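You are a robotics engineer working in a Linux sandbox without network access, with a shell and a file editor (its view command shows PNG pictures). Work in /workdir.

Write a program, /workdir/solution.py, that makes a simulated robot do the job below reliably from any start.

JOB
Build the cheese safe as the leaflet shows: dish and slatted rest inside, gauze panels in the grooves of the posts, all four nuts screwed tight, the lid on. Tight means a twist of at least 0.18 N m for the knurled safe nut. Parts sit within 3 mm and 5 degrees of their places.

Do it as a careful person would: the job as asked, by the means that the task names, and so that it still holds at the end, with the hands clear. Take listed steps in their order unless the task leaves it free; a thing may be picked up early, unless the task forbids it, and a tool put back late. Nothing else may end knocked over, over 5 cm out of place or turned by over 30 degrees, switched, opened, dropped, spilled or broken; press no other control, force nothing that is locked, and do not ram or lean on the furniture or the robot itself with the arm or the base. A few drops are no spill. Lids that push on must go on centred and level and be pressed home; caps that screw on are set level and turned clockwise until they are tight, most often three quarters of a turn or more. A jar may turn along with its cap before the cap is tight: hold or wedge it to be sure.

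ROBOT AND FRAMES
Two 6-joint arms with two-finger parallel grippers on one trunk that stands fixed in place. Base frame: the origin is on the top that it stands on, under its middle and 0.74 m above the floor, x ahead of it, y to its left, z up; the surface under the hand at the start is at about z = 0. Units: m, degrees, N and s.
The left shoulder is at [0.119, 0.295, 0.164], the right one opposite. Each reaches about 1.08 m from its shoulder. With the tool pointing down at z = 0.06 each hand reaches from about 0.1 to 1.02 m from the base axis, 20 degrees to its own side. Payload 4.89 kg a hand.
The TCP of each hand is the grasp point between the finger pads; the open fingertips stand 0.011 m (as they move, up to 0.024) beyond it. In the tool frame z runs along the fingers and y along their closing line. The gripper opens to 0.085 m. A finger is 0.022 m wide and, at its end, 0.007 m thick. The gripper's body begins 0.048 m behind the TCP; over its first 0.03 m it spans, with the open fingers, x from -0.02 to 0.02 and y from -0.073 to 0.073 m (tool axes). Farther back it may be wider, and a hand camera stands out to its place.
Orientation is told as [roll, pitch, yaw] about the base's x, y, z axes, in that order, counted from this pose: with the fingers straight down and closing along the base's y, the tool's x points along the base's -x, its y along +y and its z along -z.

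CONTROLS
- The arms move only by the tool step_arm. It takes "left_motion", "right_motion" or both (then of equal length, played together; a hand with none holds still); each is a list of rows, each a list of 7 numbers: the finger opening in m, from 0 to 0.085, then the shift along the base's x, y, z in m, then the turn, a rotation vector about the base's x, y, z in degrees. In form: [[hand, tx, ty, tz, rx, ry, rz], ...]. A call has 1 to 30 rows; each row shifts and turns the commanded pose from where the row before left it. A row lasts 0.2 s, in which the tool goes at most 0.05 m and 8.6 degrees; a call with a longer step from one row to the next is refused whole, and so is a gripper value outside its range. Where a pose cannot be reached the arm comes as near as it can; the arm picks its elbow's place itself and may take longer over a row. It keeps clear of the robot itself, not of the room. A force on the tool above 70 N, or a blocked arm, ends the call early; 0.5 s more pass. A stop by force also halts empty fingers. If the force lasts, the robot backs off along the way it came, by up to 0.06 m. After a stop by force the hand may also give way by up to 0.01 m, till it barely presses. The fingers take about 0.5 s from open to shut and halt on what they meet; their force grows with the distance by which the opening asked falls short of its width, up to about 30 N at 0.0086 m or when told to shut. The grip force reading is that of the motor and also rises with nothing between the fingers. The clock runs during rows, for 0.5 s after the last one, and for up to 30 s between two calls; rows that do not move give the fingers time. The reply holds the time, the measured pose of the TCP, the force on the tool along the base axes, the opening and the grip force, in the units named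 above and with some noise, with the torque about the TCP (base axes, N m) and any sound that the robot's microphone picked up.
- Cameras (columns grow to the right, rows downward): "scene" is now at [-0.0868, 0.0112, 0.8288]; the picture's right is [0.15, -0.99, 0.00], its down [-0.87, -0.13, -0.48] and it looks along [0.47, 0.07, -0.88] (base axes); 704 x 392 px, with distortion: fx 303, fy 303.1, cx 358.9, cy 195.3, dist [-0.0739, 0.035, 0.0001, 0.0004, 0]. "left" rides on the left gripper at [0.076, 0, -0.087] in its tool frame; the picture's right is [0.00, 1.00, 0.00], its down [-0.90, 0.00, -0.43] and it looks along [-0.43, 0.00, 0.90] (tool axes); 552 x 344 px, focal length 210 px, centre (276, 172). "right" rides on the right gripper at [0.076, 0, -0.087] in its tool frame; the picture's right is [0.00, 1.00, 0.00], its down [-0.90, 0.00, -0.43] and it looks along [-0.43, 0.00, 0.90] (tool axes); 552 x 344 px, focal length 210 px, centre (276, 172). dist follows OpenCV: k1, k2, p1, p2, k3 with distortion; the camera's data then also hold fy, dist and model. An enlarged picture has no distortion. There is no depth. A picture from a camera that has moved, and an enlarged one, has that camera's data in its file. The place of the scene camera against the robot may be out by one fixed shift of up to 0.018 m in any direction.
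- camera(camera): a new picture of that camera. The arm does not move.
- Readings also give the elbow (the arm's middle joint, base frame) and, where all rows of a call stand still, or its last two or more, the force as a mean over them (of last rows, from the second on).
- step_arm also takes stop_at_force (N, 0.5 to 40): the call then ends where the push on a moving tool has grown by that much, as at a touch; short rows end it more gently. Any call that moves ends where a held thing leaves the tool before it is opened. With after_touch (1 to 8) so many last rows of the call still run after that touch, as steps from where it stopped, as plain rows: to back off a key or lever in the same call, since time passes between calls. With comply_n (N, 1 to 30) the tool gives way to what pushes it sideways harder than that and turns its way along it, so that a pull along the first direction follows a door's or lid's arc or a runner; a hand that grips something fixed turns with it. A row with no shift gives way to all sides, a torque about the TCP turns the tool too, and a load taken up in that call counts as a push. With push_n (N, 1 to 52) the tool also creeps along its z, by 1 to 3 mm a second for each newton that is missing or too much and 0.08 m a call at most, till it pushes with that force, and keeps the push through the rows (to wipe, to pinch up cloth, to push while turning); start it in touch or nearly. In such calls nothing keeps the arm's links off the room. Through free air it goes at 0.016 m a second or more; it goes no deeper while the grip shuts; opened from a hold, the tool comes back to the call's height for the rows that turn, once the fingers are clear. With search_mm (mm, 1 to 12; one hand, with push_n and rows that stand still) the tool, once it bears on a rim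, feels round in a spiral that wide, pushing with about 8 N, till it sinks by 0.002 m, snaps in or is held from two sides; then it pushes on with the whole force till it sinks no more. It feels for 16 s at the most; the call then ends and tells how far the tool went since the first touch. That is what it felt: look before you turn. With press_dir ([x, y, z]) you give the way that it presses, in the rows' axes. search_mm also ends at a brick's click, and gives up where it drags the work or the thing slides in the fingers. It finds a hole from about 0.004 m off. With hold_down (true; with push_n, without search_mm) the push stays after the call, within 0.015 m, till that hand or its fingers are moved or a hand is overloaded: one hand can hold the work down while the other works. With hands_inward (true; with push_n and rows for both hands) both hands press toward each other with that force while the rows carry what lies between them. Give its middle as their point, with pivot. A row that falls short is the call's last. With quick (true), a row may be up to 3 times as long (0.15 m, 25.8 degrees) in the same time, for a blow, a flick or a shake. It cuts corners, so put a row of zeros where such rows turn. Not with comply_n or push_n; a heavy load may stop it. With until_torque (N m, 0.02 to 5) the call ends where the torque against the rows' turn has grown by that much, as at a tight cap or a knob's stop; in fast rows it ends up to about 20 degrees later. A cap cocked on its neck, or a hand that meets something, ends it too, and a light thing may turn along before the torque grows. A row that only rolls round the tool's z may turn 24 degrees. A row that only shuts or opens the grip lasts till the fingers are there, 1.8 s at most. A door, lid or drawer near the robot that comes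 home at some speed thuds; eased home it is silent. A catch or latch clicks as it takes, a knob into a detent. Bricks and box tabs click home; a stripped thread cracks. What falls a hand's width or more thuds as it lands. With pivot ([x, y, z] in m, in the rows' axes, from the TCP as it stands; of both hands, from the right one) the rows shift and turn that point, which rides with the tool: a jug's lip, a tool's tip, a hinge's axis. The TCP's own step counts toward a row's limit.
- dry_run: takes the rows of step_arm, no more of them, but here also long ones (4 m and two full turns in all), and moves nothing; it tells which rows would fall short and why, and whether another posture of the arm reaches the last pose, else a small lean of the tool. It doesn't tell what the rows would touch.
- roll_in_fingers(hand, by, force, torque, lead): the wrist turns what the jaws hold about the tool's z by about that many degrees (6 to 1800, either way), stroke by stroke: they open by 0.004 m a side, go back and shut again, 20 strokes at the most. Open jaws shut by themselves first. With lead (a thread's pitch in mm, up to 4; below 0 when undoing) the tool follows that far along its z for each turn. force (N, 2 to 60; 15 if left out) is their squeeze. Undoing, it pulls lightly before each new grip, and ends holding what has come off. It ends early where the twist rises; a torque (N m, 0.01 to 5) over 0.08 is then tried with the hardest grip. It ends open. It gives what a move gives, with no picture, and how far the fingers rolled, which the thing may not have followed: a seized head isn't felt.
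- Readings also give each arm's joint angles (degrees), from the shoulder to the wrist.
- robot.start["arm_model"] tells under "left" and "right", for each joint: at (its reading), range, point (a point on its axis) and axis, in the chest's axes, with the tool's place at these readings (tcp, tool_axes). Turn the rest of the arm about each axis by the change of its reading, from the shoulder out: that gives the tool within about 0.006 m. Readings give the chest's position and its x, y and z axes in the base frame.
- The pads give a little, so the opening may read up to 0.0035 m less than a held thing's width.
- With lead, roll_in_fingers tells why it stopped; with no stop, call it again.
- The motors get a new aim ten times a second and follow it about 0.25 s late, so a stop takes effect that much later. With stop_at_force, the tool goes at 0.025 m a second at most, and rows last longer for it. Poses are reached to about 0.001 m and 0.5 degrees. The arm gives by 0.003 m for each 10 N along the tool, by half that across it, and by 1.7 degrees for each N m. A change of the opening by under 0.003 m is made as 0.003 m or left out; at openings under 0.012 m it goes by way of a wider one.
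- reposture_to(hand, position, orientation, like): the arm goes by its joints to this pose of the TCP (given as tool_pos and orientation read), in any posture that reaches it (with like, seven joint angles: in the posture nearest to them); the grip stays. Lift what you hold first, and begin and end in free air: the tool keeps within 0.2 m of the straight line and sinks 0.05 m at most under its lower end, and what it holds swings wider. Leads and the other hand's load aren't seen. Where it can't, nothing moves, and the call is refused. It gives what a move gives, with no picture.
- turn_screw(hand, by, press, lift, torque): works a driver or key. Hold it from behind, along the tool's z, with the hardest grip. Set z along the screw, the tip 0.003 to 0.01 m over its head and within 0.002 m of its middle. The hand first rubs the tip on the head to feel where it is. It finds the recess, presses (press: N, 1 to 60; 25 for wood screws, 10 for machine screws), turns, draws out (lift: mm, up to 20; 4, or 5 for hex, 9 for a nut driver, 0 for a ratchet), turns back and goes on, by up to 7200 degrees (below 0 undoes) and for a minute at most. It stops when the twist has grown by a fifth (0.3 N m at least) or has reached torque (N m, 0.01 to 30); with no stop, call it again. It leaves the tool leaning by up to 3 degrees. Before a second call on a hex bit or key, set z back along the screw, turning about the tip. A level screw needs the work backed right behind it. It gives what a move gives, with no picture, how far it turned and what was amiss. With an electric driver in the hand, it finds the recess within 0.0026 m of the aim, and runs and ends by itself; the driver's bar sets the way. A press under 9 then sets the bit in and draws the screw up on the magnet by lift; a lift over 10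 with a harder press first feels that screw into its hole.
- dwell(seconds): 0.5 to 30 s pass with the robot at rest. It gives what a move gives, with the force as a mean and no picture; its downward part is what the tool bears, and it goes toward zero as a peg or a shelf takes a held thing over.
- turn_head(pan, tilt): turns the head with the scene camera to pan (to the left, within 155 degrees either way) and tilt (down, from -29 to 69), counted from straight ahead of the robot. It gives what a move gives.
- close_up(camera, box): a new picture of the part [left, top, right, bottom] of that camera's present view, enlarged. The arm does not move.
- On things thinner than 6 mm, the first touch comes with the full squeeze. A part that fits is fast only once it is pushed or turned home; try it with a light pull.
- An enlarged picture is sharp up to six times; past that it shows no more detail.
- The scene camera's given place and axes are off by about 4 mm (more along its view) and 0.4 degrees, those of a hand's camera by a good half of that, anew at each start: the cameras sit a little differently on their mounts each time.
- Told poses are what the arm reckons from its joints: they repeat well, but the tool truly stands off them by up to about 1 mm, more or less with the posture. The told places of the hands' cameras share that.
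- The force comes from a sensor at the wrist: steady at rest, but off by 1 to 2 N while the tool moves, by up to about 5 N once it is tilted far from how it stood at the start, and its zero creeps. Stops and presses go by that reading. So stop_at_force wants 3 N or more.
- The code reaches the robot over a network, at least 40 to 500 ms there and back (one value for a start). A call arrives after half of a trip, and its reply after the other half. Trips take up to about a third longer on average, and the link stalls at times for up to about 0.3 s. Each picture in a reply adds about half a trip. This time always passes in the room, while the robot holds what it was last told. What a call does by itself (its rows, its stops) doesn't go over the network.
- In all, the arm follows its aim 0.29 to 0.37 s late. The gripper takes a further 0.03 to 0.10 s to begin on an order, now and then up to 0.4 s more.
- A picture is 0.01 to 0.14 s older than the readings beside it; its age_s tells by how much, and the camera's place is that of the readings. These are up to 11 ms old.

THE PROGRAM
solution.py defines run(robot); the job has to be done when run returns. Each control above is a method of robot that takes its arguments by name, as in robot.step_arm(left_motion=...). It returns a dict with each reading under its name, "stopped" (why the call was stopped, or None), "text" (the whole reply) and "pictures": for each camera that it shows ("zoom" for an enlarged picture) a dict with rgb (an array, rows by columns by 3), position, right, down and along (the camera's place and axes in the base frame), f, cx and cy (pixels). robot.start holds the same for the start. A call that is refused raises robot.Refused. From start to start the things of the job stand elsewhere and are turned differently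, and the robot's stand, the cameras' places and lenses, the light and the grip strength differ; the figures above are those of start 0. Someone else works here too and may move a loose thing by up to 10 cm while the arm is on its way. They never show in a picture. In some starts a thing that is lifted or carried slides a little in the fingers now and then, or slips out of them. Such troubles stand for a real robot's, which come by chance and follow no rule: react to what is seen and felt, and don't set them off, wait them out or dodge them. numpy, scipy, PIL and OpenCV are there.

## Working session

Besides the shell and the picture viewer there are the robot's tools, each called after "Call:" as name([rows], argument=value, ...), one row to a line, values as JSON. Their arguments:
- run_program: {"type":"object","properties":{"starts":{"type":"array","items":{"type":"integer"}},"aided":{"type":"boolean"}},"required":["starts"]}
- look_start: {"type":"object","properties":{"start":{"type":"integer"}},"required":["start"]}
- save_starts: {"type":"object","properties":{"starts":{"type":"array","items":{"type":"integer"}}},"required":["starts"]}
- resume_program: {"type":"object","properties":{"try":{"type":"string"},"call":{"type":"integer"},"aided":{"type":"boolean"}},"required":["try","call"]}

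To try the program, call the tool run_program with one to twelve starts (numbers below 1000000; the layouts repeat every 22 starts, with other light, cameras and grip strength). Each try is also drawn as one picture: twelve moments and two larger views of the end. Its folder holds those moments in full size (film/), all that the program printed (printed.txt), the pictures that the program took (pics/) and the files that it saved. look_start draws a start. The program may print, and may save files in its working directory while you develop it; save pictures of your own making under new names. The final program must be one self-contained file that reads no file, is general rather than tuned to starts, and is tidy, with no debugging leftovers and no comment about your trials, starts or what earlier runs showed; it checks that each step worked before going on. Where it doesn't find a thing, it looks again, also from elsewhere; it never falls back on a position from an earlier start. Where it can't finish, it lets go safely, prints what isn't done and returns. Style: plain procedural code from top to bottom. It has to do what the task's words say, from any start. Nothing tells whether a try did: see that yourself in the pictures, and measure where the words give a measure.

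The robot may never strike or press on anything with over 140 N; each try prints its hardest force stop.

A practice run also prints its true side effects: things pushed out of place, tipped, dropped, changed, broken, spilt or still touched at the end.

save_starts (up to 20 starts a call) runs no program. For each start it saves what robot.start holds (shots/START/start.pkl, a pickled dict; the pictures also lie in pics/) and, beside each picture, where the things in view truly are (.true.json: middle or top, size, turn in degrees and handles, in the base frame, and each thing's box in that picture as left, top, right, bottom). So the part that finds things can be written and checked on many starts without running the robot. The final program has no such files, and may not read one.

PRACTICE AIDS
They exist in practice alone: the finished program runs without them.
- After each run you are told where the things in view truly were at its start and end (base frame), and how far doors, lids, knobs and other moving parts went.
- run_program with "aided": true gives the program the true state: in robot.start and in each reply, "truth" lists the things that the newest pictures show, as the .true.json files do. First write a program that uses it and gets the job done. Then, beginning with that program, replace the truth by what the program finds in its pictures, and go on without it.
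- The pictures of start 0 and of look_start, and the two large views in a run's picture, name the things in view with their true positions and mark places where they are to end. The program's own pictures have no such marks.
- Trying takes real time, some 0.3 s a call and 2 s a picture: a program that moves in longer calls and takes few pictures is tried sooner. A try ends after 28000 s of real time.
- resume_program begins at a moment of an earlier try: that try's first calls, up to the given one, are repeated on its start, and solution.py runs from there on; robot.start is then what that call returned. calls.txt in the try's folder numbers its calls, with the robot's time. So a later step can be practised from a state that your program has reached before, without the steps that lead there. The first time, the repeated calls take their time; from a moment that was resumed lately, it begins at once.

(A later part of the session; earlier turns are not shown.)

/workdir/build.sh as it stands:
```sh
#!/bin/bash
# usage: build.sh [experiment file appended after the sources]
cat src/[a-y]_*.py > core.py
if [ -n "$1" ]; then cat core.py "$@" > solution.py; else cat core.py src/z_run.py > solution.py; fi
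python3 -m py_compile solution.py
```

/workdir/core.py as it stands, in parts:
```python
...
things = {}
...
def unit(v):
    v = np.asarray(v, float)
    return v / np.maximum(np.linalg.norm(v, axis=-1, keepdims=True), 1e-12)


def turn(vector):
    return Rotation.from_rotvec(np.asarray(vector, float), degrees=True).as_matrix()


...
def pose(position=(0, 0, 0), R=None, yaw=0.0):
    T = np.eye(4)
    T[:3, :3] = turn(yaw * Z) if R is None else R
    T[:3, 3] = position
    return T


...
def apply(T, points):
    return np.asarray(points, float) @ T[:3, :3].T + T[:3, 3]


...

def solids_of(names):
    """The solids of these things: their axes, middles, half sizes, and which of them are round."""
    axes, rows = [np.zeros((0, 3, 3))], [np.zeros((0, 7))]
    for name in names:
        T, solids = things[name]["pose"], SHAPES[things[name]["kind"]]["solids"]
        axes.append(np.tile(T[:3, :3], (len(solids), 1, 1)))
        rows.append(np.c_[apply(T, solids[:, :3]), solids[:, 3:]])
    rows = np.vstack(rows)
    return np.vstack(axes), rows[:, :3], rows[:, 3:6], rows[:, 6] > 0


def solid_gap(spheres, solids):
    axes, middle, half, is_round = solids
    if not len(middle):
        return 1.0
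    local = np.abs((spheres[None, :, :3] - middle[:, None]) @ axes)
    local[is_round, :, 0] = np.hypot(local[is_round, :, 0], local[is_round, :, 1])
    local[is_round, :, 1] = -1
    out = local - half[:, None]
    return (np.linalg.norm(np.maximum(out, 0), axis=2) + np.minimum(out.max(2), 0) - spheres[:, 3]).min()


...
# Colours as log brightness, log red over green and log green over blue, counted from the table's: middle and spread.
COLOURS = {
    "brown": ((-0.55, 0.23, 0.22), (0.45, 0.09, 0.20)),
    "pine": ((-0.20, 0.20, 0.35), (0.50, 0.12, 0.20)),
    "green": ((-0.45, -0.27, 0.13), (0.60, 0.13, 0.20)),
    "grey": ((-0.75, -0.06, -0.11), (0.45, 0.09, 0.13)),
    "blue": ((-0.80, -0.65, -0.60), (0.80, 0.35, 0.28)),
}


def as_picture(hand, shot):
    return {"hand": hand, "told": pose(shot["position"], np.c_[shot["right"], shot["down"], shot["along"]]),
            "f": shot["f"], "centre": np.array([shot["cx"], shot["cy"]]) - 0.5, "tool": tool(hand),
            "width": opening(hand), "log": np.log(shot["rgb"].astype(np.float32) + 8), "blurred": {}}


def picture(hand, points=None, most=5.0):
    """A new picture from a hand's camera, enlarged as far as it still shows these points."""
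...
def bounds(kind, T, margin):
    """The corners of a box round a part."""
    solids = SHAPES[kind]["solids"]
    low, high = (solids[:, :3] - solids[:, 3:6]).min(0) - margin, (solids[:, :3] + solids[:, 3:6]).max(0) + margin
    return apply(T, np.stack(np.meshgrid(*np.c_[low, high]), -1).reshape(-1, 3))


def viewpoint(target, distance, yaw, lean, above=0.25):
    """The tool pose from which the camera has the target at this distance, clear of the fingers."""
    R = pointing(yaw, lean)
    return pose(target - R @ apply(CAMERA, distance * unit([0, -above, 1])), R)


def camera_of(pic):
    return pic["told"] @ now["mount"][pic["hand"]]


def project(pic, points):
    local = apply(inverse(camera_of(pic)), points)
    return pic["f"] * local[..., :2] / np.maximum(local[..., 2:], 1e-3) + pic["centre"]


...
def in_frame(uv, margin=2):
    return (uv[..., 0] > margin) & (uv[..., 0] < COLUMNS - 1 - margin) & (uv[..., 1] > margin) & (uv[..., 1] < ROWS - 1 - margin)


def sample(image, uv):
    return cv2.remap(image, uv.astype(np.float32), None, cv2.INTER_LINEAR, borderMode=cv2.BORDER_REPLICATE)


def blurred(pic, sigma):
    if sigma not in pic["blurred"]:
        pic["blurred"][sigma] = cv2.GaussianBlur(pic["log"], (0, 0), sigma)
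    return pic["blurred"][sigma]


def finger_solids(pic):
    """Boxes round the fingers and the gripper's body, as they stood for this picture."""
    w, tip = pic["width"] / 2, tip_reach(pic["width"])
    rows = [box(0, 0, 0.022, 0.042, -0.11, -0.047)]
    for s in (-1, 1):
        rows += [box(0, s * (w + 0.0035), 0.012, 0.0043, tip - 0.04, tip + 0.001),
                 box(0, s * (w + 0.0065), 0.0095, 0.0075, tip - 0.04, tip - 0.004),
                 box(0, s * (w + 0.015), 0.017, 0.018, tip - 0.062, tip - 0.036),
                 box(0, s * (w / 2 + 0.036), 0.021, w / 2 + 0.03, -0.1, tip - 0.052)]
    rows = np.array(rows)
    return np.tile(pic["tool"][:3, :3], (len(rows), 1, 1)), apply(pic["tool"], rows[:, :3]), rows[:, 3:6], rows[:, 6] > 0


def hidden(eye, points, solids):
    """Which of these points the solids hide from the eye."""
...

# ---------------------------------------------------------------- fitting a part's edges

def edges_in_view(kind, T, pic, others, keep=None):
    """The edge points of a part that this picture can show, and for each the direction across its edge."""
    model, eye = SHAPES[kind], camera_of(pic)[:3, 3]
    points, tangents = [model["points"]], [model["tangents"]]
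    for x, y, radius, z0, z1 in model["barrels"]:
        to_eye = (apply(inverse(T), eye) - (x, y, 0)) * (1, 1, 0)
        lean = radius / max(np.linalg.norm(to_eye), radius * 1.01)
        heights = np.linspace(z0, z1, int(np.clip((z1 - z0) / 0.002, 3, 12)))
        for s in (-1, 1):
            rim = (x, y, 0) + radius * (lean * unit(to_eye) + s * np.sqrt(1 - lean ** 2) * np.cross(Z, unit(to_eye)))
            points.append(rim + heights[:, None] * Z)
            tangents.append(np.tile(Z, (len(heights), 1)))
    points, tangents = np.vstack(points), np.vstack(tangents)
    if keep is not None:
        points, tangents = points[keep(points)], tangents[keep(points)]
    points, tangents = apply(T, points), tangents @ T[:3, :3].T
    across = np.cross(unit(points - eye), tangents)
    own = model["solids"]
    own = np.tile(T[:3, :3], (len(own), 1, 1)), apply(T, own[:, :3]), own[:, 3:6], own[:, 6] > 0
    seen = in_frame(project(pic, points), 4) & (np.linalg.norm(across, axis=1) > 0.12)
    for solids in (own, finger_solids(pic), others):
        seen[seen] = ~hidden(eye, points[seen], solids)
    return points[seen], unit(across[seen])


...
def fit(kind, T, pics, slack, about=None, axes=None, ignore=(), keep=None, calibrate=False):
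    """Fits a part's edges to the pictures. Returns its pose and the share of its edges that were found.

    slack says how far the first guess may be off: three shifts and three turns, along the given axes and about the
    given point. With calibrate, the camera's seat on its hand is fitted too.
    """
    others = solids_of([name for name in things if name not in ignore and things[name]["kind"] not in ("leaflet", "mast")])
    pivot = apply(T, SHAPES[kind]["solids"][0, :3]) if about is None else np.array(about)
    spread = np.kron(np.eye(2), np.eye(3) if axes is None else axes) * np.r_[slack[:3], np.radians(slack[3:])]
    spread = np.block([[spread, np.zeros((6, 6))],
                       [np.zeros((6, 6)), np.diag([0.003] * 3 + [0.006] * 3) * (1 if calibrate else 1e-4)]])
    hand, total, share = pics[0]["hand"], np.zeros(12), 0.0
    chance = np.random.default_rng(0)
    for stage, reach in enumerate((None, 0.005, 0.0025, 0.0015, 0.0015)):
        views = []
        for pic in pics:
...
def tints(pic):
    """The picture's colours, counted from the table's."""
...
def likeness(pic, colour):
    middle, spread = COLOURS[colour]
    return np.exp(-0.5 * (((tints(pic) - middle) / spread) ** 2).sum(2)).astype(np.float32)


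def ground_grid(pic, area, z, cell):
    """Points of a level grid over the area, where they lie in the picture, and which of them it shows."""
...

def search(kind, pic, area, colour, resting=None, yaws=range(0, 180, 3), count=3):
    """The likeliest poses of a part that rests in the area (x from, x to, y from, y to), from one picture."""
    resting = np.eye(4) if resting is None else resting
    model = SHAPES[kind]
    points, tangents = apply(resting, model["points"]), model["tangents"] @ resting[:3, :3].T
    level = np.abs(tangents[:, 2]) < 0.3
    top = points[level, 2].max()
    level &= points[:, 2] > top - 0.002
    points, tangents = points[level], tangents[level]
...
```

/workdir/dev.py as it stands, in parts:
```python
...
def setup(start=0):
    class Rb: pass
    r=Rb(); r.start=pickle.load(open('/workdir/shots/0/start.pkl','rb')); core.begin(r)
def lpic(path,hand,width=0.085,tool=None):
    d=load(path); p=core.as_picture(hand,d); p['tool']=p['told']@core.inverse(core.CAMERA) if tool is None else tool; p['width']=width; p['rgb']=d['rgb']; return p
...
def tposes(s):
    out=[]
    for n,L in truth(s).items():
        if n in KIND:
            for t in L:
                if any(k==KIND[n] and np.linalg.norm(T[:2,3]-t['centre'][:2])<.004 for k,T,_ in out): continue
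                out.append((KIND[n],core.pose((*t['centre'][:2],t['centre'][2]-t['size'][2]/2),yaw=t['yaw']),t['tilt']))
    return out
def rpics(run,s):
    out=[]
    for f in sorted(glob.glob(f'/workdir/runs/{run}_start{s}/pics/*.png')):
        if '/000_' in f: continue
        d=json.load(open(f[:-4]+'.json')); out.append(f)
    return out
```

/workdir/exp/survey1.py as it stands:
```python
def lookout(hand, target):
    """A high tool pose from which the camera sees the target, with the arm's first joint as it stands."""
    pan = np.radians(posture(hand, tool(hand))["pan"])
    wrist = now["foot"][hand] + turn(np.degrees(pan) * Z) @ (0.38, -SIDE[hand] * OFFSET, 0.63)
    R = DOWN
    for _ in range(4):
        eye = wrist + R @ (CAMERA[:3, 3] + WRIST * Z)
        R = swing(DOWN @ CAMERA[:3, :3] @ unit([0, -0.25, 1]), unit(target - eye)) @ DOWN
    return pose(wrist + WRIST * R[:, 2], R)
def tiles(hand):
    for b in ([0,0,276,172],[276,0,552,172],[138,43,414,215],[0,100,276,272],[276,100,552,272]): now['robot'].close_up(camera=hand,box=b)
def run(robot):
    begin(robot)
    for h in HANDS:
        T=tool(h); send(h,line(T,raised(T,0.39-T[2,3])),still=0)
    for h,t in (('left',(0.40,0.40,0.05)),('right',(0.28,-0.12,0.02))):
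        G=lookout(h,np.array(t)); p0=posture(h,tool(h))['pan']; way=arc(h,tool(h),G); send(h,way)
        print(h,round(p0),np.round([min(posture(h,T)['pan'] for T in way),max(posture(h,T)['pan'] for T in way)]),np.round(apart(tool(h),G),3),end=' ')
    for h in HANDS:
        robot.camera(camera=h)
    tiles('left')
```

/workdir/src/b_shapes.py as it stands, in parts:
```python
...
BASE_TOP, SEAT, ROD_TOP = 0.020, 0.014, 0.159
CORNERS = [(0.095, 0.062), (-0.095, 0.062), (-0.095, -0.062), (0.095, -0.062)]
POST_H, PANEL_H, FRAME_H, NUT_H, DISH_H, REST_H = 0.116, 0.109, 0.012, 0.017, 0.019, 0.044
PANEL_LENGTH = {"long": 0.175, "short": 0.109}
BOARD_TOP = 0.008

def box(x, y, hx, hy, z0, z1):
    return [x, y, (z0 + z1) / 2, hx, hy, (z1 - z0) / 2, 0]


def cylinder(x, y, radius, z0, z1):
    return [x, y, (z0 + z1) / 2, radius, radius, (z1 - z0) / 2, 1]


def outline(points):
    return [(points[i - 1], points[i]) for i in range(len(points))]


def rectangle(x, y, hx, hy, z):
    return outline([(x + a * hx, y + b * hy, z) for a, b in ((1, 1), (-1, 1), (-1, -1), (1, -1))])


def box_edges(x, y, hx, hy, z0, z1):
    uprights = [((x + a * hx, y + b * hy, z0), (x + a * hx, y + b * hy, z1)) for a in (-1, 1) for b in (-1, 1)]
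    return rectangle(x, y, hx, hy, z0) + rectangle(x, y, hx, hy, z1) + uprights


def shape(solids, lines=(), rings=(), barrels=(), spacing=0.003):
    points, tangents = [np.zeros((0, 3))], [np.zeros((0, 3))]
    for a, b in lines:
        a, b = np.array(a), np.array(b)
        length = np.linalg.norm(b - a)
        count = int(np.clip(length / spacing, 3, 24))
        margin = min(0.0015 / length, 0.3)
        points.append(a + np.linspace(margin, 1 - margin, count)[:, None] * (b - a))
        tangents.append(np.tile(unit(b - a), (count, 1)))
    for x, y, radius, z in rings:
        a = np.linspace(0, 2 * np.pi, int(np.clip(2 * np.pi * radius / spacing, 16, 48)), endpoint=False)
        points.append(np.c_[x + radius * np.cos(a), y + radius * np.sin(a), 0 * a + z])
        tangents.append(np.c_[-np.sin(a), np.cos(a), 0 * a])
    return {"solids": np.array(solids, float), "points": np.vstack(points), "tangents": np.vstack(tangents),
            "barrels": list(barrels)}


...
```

View /workdir/v/a.png

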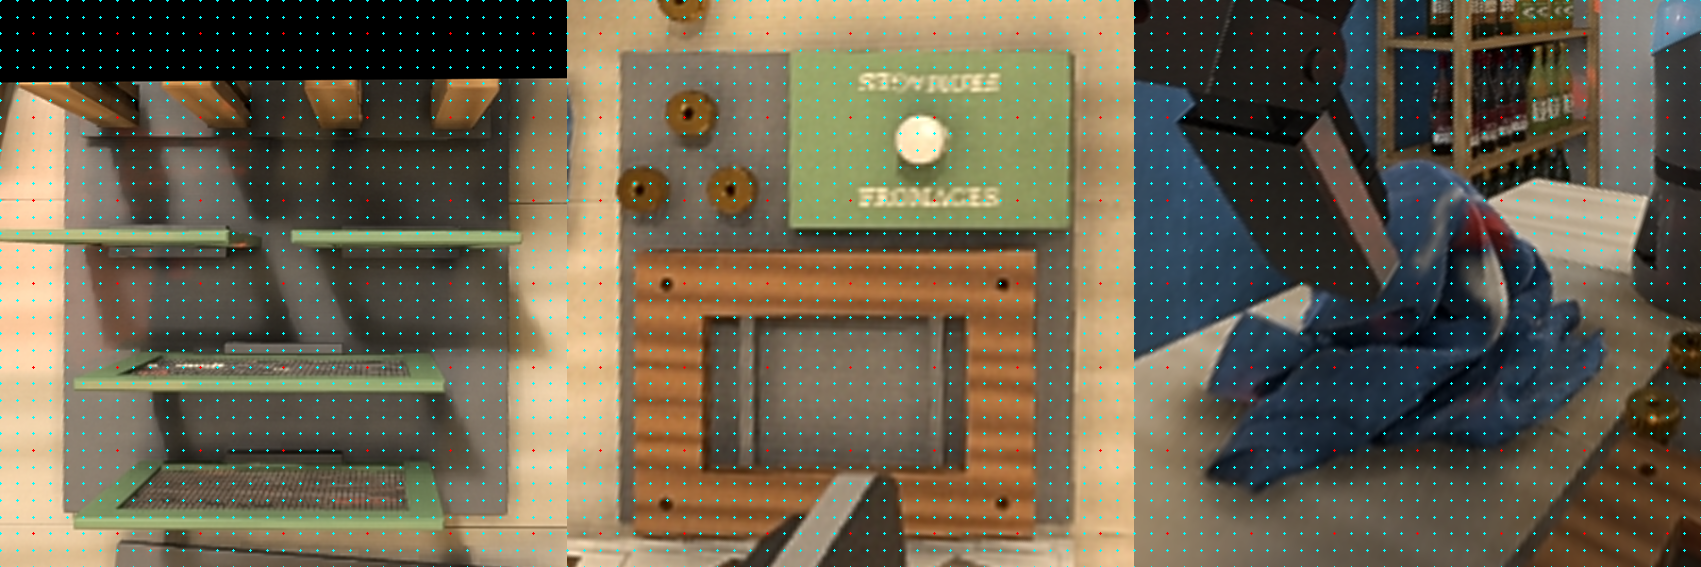

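```bash
cd /workdir && python3 - <<'E'
s=open('src/b_shapes.py').read()
a=s.index('def shape('); 
s=s[:a]+'''def skin(solids, count=160):
    """Points scattered over the faces of these solids."""
    chance = np.random.default_rng(0)
    solids = np.array(solids, float)
    areas = solids[:, [4, 3, 3]] * solids[:, [5, 5, 4]] * (1, 1, 3)
    which, axis = np.divmod(chance.choice(areas.size, count, p=areas.ravel() / areas.sum()), 3)
    local = chance.uniform(-0.8, 0.8, (count, 3))
    local[np.arange(count), axis] = chance.choice((-1, 1), count)
    is_round = solids[which, 6] > 0
    local[is_round, :2] = unit(local[is_round, :2]) * np.where(axis[is_round] == 2, 0.65, 1.0)[:, None]
    return solids[which, :3] + local * solids[which, 3:6]


def shape(solids, lines=(), rings=(), barrels=(), spacing=0.003, colour=None, painted=None):
    points, tangents = [np.zeros((0, 3))], [np.zeros((0, 3))]
    for a, b in lines:
        a, b = np.array(a), np.array(b)
        length = np.linalg.norm(b - a)
        count = int(np.clip(length / spacing, 3, 24))
        margin = min(0.0015 / length, 0.3)
        points.append(a + np.linspace(margin, 1 - margin, count)[:, None] * (b - a))
        tangents.append(np.tile(unit(b - a), (count, 1)))
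    for x, y, radius, z in rings:
        a = np.linspace(0, 2 * np.pi, int(np.clip(2 * np.pi * radius / spacing, 16, 48)), endpoint=False)
        points.append(np.c_[x + radius * np.cos(a), y + radius * np.sin(a), 0 * a + z])
        tangents.append(np.c_[-np.sin(a), np.cos(a), 0 * a])
    return {"solids": np.array(solids, float), "points": np.vstack(points), "tangents": np.vstack(tangents),
            "barrels": list(barrels), "colour": colour, "faces": skin(painted or solids)}


def merged(parts):
    """One shape of several parts that stand square to each other; the first of them gives its colour."""
    solids, points, tangents, barrels, faces = [], [], [], [], []
    for kind, T in parts:
        model = SHAPES[kind]
        sizes = model["solids"][:, [4, 3, 5, 6] if abs(T[0, 1]) > 0.7 else [3, 4, 5, 6]]
        solids.append(np.c_[apply(T, model["solids"][:, :3]), sizes])
        points.append(apply(T, model["points"]))
        tangents.append(model["tangents"] @ T[:3, :3].T)
        barrels += [(x + T[0, 3], y + T[1, 3], r, z0 + T[2, 3], z1 + T[2, 3]) for x, y, r, z0, z1 in model["barrels"]]
        if model["colour"] == SHAPES[parts[0][0]]["colour"]:
            faces.append(apply(T, model["faces"]))
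    return {"solids": np.vstack(solids), "points": np.vstack(points), "tangents": np.vstack(tangents),
            "barrels": barrels, "colour": SHAPES[parts[0][0]]["colour"], "faces": np.vstack(faces)}


def base_shape():
    lines = rectangle(0, 0, 0.1148, 0.0818, BASE_TOP - 0.0003)
    for x, y in CORNERS:
        lines += rectangle(x, y, 0.0126, 0.0126, BASE_TOP)
    for x in (-0.068, 0.068):
        lines += rectangle(x, 0, 0.0055, 0.0446, BASE_TOP)
    rods = [cylinder(x, y, 0.003, SEAT, ROD_TOP) for x, y in CORNERS]
    return shape([box(0, 0, 0.115, 0.082, 0, BASE_TOP)] + rods, lines, [(0, 0, 0.0216, BASE_TOP)],
                 [(x, y, 0.003, 0.10, 0.153) for x, y in CORNERS], spacing=0.004, colour="wood")


def dish_shape():
    rim = [cylinder(0.0196 * np.cos(a), 0.0196 * np.sin(a), 0.0008, DISH_H - 0.0005, DISH_H) for a in np.arange(24) * np.pi / 12]
    return shape([cylinder(0, 0, 0.021, 0, DISH_H)], rings=[(0, 0, 0.0208, DISH_H), (0, 0, 0.0183, DISH_H), (0, 0, 0.0205, 0.001)],
                 barrels=[(0, 0, 0.021, 0.003, 0.016)], spacing=0.002, colour="white", painted=rim)


def rest_shape():
    solids, lines = [], []
    for y in (0, -0.036, 0.036):
        solids.append(box(0, y, 0.078, 0.009, 0.036, REST_H))
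        lines += box_edges(0, y, 0.0778, 0.0089, 0.0362, REST_H - 0.0002)
    for x in (-0.068, 0.068):
        solids.append(box(x, 0, 0.005, 0.044, 0, 0.036))
        lines += box_edges(x, 0, 0.0049, 0.0438, 0.0002, 0.0358)
    return shape(solids, lines, spacing=0.004, colour="wood")


def post_shape():
    """The grooves face along +x and +y."""
    w, g, d = 0.0118, 0.0035, 0.007
    plan = [(-w, -w), (w, -w), (w, -g), (d, -g), (d, g), (w, g), (w, w), (g, w), (g, d), (-g, d), (-g, w), (-w, w)]
    lines = outline([(x, y, POST_H - 0.0003) for x, y in plan])
    lines += [(a, b) for a, b in outline([(x, y, 0.0003) for x, y in plan]) if w in np.abs(np.add(a, b) / 2)]
    lines += [((x, y, 0.002), (x, y, POST_H - 0.002)) for x, y in plan if w in (abs(x), abs(y))]
    return shape([box(0, 0, 0.012, 0.012, 0, POST_H)], lines, [(0, 0, 0.0036, POST_H)], spacing=0.0015, colour="wood")


def panel_shape(length):
    h, stile, rail = length / 2, 0.016, 0.014
    lines = box_edges(0, 0, h - 0.0002, 0.0028, 0.0002, PANEL_H - 0.0002)
    for y in (-0.003, 0.003):
        lines += outline([(h - stile, y, rail), (stile - h, y, rail), (stile - h, y, PANEL_H - rail), (h - stile, y, PANEL_H - rail)])
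    bars = [box(s * (h - stile / 2), 0, stile / 2, 0.003, 0, PANEL_H) for s in (-1, 1)]
    bars += [box(0, 0, h, 0.003, z, z + rail) for z in (0, PANEL_H - rail)]
    return shape([box(0, 0, h, 0.003, 0, PANEL_H)], lines, colour="green", painted=bars)


def frame_shape():
    solids = [box(0, y, 0.113, 0.0175, 0, FRAME_H) for y in (-0.0625, 0.0625)]
    solids += [box(x, 0, 0.019, 0.045, 0, FRAME_H) for x in (-0.094, 0.094)]
    lines = box_edges(0, 0, 0.1128, 0.0798, 0.0002, FRAME_H - 0.0002) + box_edges(0, 0, 0.075, 0.045, 0, FRAME_H)
    return shape(solids, lines, [(x, y, 0.0036, FRAME_H) for x, y in CORNERS], spacing=0.004, colour="wood")


def nut_shape():
    rings = [(0.0124, NUT_H), (0.0131, 0.0158), (0.0131, 0.0052), (0.0097, 0), (0.0043, NUT_H), (0.0043, 0)]
    return shape([cylinder(0, 0, 0.0132, 0.005, NUT_H), cylinder(0, 0, 0.0097, 0, 0.005)], rings=[(0, 0, *ring) for ring in rings],
                 barrels=[(0, 0, 0.0133, 0.006, 0.015), (0, 0, 0.0097, 0.001, 0.004)], spacing=0.0015, colour="brass")


def lid_shape():
    plate, plug = box(0, 0, 0.081, 0.051, LID_PLUG, 0.014), box(0, 0, 0.074, 0.044, 0, LID_PLUG)
    knob = [cylinder(0, 0, 0.013, 0.028, 0.044), cylinder(0, 0, 0.008, 0.014, 0.028)]
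    return shape([plate, plug] + knob, box_edges(0, 0, 0.0808, 0.0508, LID_PLUG + 0.0002, 0.0138), [(0, 0, 0.011, 0.014)],
                 [(0, 0, 0.013, 0.030, 0.040)], spacing=0.004, colour="green", painted=[plate])


SHAPES = {
    "base": base_shape(), "dish": dish_shape(), "rest": rest_shape(), "post": post_shape(), "long": panel_shape(0.175),
    "short": panel_shape(0.109), "frame": frame_shape(), "nut": nut_shape(), "lid": lid_shape(),
    "tray": shape([box(0, 0, 0.14, 0.135, 0, TRAY_TOP)]),
    "leaflet": shape([box(0.025 * k, 0, 0.0125, 0.22, 0, 0.036 * (k + 1)) for k in range(8)]),
    "mast": shape([cylinder(0, 0, 0.075, 0, 0.9)]),
}

# How the panels and posts stand in their rack.
RACK = [("long", pose((x, 0, TRAY_TOP), yaw=90)) for x in (0.045, 0.11)]
RACK += [("short", pose((-0.025, y, TRAY_TOP), yaw=90)) for y in (-0.069, 0.069)]
RACK += [("post", pose((-0.105, y, TRAY_TOP), yaw=90)) for y in (-0.099, -0.033, 0.033, 0.099)]
SHAPES["rack"] = merged(RACK)


def note(name, kind, T):
    things[name] = {"kind": kind, "pose": T}

'''
s=s.replace('''PANEL_LENGTH = {"long": 0.175, "short": 0.109}
BOARD_TOP = 0.008''','''LID_PLUG, TRAY_TOP = 0.009, 0.008''')
open('src/b_shapes.py','w').write(s)

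s=open('src/d_see.py').read()
a=s.index('COLOURS = {'); b=s.index('def as_picture')
s=s[:a]+'''COLOURS = {
    "wood": ((-0.60, 0.24, 0.26), (0.60, 0.08, 0.14)),
    "green": ((-0.50, -0.22, 0.13), (0.65, 0.08, 0.13)),
    "white": ((-0.15, -0.02, -0.06), (0.40, 0.07, 0.09)),
    "brass": ((-1.05, 0.24, 0.68), (0.80, 0.15, 0.19)),
    "blue": ((-1.00, -0.65, -0.60), (0.80, 0.35, 0.28)),
}


'''+s[b:]
a=s.index('def search(')
s=s[:a]+'''def search(kind, pic, area, resting, yaws, count=3):
    """The likeliest poses of a part that rests in the area (x from, x to, y from, y to), from one picture."""
    model = SHAPES[kind]
    points, tangents = apply(resting, model["points"]), model["tangents"] @ resting[:3, :3].T
    face = apply(resting, model["faces"])
    top = face[:, 2].max()
    face = face[face[:, 2] > top - 0.001][:40]
    level = np.flatnonzero((np.abs(tangents[:, 2]) < 0.3) & (np.abs(points[:, 2] - top) < 0.002))
    pick = level[np.linspace(0, len(level) - 1, min(len(level), 90)).astype(int)]
    points, tangents = points[pick], tangents[pick]
    radius = np.hypot(points[:, 0], points[:, 1]).max()
    cell = np.clip(radius / 45, 0.001, 0.003)
    pad = int(radius / cell) + 3
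    grid, uv, shown = ground_grid(pic, np.array(area) + np.array([-1, 1, -1, 1]) * pad * cell, top, cell)
    flat = cv2.GaussianBlur(sample(blurred(pic, 0.8), uv), (0, 0), 0.7)
    gx, gy = np.gradient(flat, axis=(0, 1))
    slopes = [np.linalg.norm(gx * np.cos(a) + gy * np.sin(a), axis=2) for a in np.radians(np.arange(12) * 15)]
    edges = []
    for k in range(12):
        strength = np.maximum(slopes[k] - slopes[k - 6], 0) * shown
        edges.append(cv2.GaussianBlur(np.float32(strength / (strength + 0.05)), (0, 0), 0.9))
    paint = np.float32(sample(likeness(pic, model["colour"]), uv) * shown)
    size = np.array(shown.shape) - 2 * pad

    def gathered(maps, offsets):
        return sum(m[pad + i:pad + i + size[0], pad + j:pad + j + size[1]] for m, (i, j) in zip(maps, offsets)) / len(offsets)

    best, best_yaw = np.zeros(size, np.float32), np.zeros(size)
    for yaw in yaws:
        R = turn(yaw * Z)
        sector = np.round((np.degrees(np.arctan2(tangents[:, 1], tangents[:, 0])) + yaw + 90) / 15).astype(int) % 12
        score = gathered([edges[k] for k in sector], np.round((points @ R.T)[:, :2] / cell).astype(int))
        score = score * (0.1 + gathered([paint] * len(face), np.round((face @ R.T)[:, :2] / cell).astype(int)))
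        best_yaw[score > best] = yaw
        best = np.maximum(best, score)
    found = []
    for _ in range(count):
        i, j = np.unravel_index(best.argmax(), best.shape)
        found.append(pose(grid[pad + i, pad + j] * (1, 1, 0), yaw=best_yaw[i, j]) @ resting)
        cv2.circle(best, (int(j), int(i)), int(0.015 / cell), 0, -1)
    return found


def colour_share(kind, T, pic, ignore=()):
    """How much of the part's faces has its colour in the picture."""
    points = apply(T, SHAPES[kind]["faces"])
    points = points[in_sight(kind, T, pic, obstacles(ignore), points)]
    if len(points) < 5:
        return 0.0
    return np.mean(sample(likeness(pic, SHAPES[kind]["colour"]), project(pic, points)[None]) > 0.08)

'''
s=s.replace('''    own = model["solids"]
    own = np.tile(T[:3, :3], (len(own), 1, 1)), apply(T, own[:, :3]), own[:, 3:6], own[:, 6] > 0
    seen = in_frame(project(pic, points), 4) & (np.linalg.norm(across, axis=1) > 0.12)
    for solids in (own, finger_solids(pic), others):
        seen[seen] = ~hidden(eye, points[seen], solids)
    return''','''    seen = in_sight(kind, T, pic, others, points) & (np.linalg.norm(across, axis=1) > 0.12)
    return''')
s=s.replace('''# ---------------------------------------------------------------- fitting a part's edges
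''','''def obstacles(ignore):
    """The solids that may hide something."""
    return solids_of([name for name in things if name not in ignore and len(SHAPES[things[name]["kind"]]["points"])])


def in_sight(kind, T, pic, others, points):
    """Which points of a part are in the picture and not hidden by the part itself, the fingers or the others."""
    seen = in_frame(project(pic, points), 4)
    for solids in (placed(SHAPES[kind]["solids"], T), finger_solids(pic), others):
        seen[seen] = ~hidden(camera_of(pic)[:3, 3], points[seen], solids)
    return seen


# ---------------------------------------------------------------- fitting a part's edges
''')
s=s.replace('''    rows = np.array(rows)
    return np.tile(pic["tool"][:3, :3], (len(rows), 1, 1)), apply(pic["tool"], rows[:, :3]), rows[:, 3:6], rows[:, 6] > 0''','''    return placed(np.array(rows), pic["tool"])''')
s=s.replace('''    others = solids_of([name for name in things if name not in ignore and things[name]["kind"] not in ("leaflet", "mast")])
    pivot = apply(T, SHAPES[kind]["solids"][0, :3]) if''','''    others = obstacles(ignore)
    pivot = middle_of(kind, T) if''')
s=s.replace('''def viewpoint(''','''def middle_of(kind, T):
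    return bounds(kind, T, 0).mean(0)


def viewpoint(''')
open('src/d_see.py','w').write(s)

s=open('src/c_arm.py').read()
a=s.index('def solids_of'); b=s.index('def solid_gap')
s=s[:a]+'''def placed(solids, T):
    """Solids at a pose: their axes, middles, half sizes, and which of them are round."""
    return np.tile(T[:3, :3], (len(solids), 1, 1)), apply(T, solids[:, :3]), solids[:, 3:6], solids[:, 6] > 0


def solids_of(names):
    each = [placed(SHAPES[things[name]["kind"]]["solids"], things[name]["pose"]) for name in names]
    return [np.concatenate(column) for column in zip(placed(np.zeros((0, 7)), np.eye(4)), *each)]


'''+s[b:]
open('src/c_arm.py','w').write(s)
E
./build.sh exp/survey1.py
cat > t8.py <<'E'
from dev import *
from core import *
import time
for s in range(110,121):
    setup(); F=rpics('009',s); PL,PR=lpic(F[0],'left'),lpic(F[1],'right'); tp=tposes(s); tints(PL); tints(PR)
    out=[]
    for kind,p,area,z,yaws,sl in (('base',PR,(0.1,0.5,-0.25,0.3),0,range(0,180,3),.1),('frame',PR,(0.2,0.55,-0.5,0),.018,range(0,180,3),.1),('rack',PL,(0.2,0.55,0.15,0.6),0,range(-30,31,2),.1),('rest',PL,(0.3,0.8,0.1,0.75),.004,range(0,180,4),5),('dish',PL,(0.3,0.8,0.05,0.75),.004,[0],10)):
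        t=time.time(); c=search(kind,p,area,pose((0,0,z)),yaws); t1=time.time()
        r=[fit(kind,T,[p],(.003,.003,.002,sl,sl,2)) for T in c]; t2=time.time()
        if kind=='rack': g=[T for k,T,_ in tp if k=='frame'][0][:2,3]+(-.056,.67)
        else: g=[T for k,T,_ in tp if k==kind][0][:2,3]
        out.append(f"{kind} "+' '.join(f"{'*' if np.linalg.norm(T[:2,3]-g)<.009 else ''}{q:.2f}/{colour_share(kind,T,p):.1f}" for T,q in r))
    print(s,' | '.join(out))
E
python3 t8.py
```

```text
Traceback (most recent call last):
  File "/workdir/t8.py", line 8, in <module>
    t=time.time(); c=search(kind,p,area,pose((0,0,z)),yaws); t1=time.time()
                     ~~~~~~^^^^^^^^^^^^^^^^^^^^^^^^^^^^^^^^
  File "/workdir/core.py", line 809, in search
    radius = np.hypot(points[:, 0], points[:, 1]).max()
ValueError: zero-size array to reduction operation maximum which has no identity
```

```bash
cd /workdir && python3 - <<'E'
s=open('src/b_shapes.py').read()
s=s.replace('''    return shape([box(0, 0, 0.115, 0.082, 0, BASE_TOP)] + rods, lines, [(0, 0, 0.0216, BASE_TOP)],
                 [(x, y, 0.003, 0.10, 0.153) for x, y in CORNERS], spacing=0.004, colour="wood")''','''    plate = [box(0, 0, 0.115, 0.082, 0, BASE_TOP)]
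    return shape(plate + rods, lines, [(0, 0, 0.0216, BASE_TOP)], [(x, y, 0.003, 0.10, 0.153) for x, y in CORNERS],
                 spacing=0.004, colour="wood", painted=plate)''')
open('src/b_shapes.py','w').write(s)
E
./build.sh exp/survey1.py; wc -l src/*; python3 t8.py
```

```text
   93 src/a_head.py
  164 src/b_shapes.py
  254 src/c_arm.py
  339 src/d_see.py
  850 total
110 base *0.74/1.0 *0.74/1.0 *0.73/1.0 | frame *0.76/1.0 *0.74/1.0 *0.74/1.0 | rack *0.65/0.9 0.37/0.8 0.34/0.8 | rest *0.63/1.0 *0.62/1.0 *0.61/1.0 | dish *0.54/1.0 *0.42/1.0 0.24/1.0
111 base *0.70/1.0 *0.69/1.0 *0.54/1.0 | frame *0.77/1.0 *0.77/1.0 *0.77/1.0 | rack *0.57/0.8 0.34/0.7 0.30/0.3 | rest *0.60/1.0 0.43/0.9 *0.51/1.0 | dish *0.51/1.0 0.23/0.9 0.19/1.0
112 base *0.70/1.0 0.49/0.9 0.35/0.9 | frame *0.80/1.0 *0.80/1.0 *0.80/1.0 | rack *0.53/1.0 0.27/0.8 0.30/0.9 | rest *0.58/1.0 0.42/1.0 *0.58/1.0 | dish *0.65/1.0 0.27/0.9 0.14/1.0
113 base *0.74/1.0 *0.46/1.0 *0.51/1.0 | frame *0.76/1.0 *0.75/1.0 *0.75/1.0 | rack *0.64/1.0 *0.64/1.0 0.31/0.8 | rest *0.54/1.0 0.46/0.9 *0.53/1.0 | dish 0.54/1.0 0.61/1.0 0.15/1.0
114 base *0.68/1.0 *0.44/1.0 *0.36/1.0 | frame *0.66/1.0 *0.62/1.0 *0.67/1.0 | rack *0.67/1.0 0.39/0.8 0.42/0.9 | rest *0.63/1.0 *0.62/1.0 *0.62/1.0 | dish *0.55/1.0 0.66/1.0 0.23/1.0
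115 base *0.71/1.0 *0.69/1.0 *0.57/1.0 | frame *0.75/1.0 *0.74/1.0 *0.73/1.0 | rack *0.65/1.0 0.31/0.8 0.37/0.9 | rest *0.65/1.0 *0.63/1.0 *0.64/1.0 | dish *0.50/1.0 *0.47/1.0 0.30/1.0
116 base *0.74/1.0 *0.66/1.0 *0.43/1.0 | frame *0.77/1.0 *0.77/1.0 *0.75/1.0 | rack *0.66/1.0 0.32/0.7 *0.66/1.0 | rest *0.62/1.0 *0.61/1.0 *0.62/1.0 | dish *0.58/1.0 0.38/1.0 0.20/1.0
117 base *0.73/1.0 *0.70/1.0 0.21/1.0 | frame *0.69/1.0 *0.66/1.0 *0.68/1.0 | rack *0.56/1.0 *0.56/1.0 0.30/0.8 | rest *0.56/1.0 0.40/0.9 *0.56/1.0 | dish *0.57/1.0 0.41/1.0 0.25/1.0
118 base *0.65/1.0 0.34/1.0 0.23/0.6 | frame *0.74/1.0 0.44/0.9 *0.73/1.0 | rack *0.63/0.9 0.32/0.8 0.35/0.8 | rest *0.61/1.0 *0.61/1.0 0.45/0.9 | dish *0.64/1.0 0.30/1.0 0.24/1.0
119 base *0.75/1.0 *0.74/1.0 *0.46/1.0 | frame *0.76/1.0 *0.76/1.0 *0.75/1.0 | rack *0.71/1.0 *0.40/0.8 *0.71/1.0 | rest *0.69/1.0 0.54/0.8 *0.68/1.0 | dish *0.64/1.0 0.29/0.9 0.28/1.0
120 base *0.75/1.0 *0.75/1.0 *0.50/1.0 | frame *0.76/1.0 *0.75/1.0 *0.76/1.0 | rack *0.58/1.0 0.34/0.8 0.37/0.8 | rest 0.40/0.9 0.34/0.8 0.30/0.7 | dish *0.47/1.0 0.25/1.0 0.28/1.0
```

```bash
cd /workdir && cat runs/009_start110/calls.txt | cut -c1-150; ls runs/009_start110; cat runs/006_start0/printed.txt | cut -c1-420 | head -20
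```

```text
1 1.7 s step_arm
2 3.4 s step_arm
3 5.8 s step_arm
4 8.8 s step_arm
5 9.3 s camera
6 10.0 s camera
7 10.7 s close_up
8 11.4 s close_up
9 12.1 s close_up
10 12.8 s close_up
11 13.5 s close_up
calls.txt
film
film.png
pics
printed.txt
solution.py
a 7.9 [0.5003, 0.2498, 0.2804] [0.0, 0.1, 0.0] F [0.2, 0.3, -0.5] T [-0.05, 0.05, -0.01] w 0.0852 0.1 None
b 11.6 [0.5002, 0.2498, 0.2801] [0.2, 0.0, 90.0] F [0.2, 0.6, -0.4] T [-0.09, 0.03, 0.0] w 0.0852 0.1 None
c 13.3 [0.501, 0.2499, 0.2798] [0.2, 0.0, 90.0] F [0.7, 0.1, -0.2] T [-0.02, 0.11, 0.0] w 0.0304 0.0 None
d 16.0 [0.501, 0.2499, 0.2798] [0.2, 0.0, 90.0] F [0.5, 0.4, -0.2] T [-0.06, 0.09, 0.0] w 0.0 23.9 None
above 28.2 [0.1928, 0.0587, 0.0607] [-0.2, 0.0, 4.1] F [0.0, -0.6, 0.0] T [0.07, 0.0, 0.0] w 0.0 22.0 None
STOP stopped in row 18 (right hand): the force on the tool changed by as much as was asked; the commanded pose now lies on the row's line, as far along as the tool got
top 32.5 [0.1925, 0.0591, 0.0449] [-0.2, 0.0, 4.1] F [-0.4, -0.8, 1.1] T [0.09, -0.08, 0.02] w 0.0 23.2 stopped in row 18 (right hand): the force on the tool changed by as much as was asked; the commanded pose now lies on the row's line, as far along as the tool got
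up 34.2 [0.1926, 0.0592, 0.0599] [-0.2, 0.0, 4.1] F [-0.1, -0.3, -0.7] T [0.03, -0.01, -0.01] w 0.0436 0.2 None
up 35.2 [0.1925, 0.0588, 0.0548] [-0.2, 0.0, 4.1] F [-0.7, -0.5, 0.1] T [0.05, -0.09, 0.01] w 0.0436 0.2 None
STOP stopped in row 22 (right hand): the force on the tool changed by as much as was asked; the commanded pose now lies on the row's line, as far along as the tool got
in 40.4 [0.1922, 0.0595, 0.037] [-0.1, 0.0, 4.1] F [0.2, 0.8, 1.0] T [-0.03, 0.03, 0.01] w 0.044 0.7 stopped in row 22 (right hand): the force on the tool changed by as much as was asked; the commanded pose now lies on the row's line, as far along as the tool got
in 41.5 [0.1923, 0.0589, 0.0378] [-0.1, 0.0, 4.1] F [-0.4, 0.3, 0.5] T [0.09, 0.03, 0.01] w 0.044 0.1 None
grip 43.4 [0.1922, 0.059, 0.0379] [-0.1, 0.0, 4.1] F [-0.5, -1.9, 0.5] T [0.25, 0.02, 0.01] w 0.0428 30.5 None
drag 47.7 [0.2822, 0.0287, 0.0377] [-0.2, 0.0, 4.2] F [-0.5, -0.6, -1.0] T [0.05, -0.02, 0.05] w 0.0428 29.6 None
drag 51.0 [0.3728, 0.0086, 0.0374] [-0.1, 0.0, 49.8] F [-0.7, 0.0, -1.3] T [0.01, -0.21, -0.01] w 0.0428 29.4 None
open 53.8 [0.3728, 0.0085, 0.0375] [0.2, -0.3, 49.9] F [-1.0, 0.0, 0.4] T [-0.02, -0.14, 0.0] w 0.0464 0.0 None
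up 55.6 [0.3724, 0.0083, 0.2379] [0.2, -0.4, 49.9] F [0.1, -1.1, -0.1] T [0.13, 0.02, 0.01] w 0.0464 0.1 None
real 74.21819996833801
```

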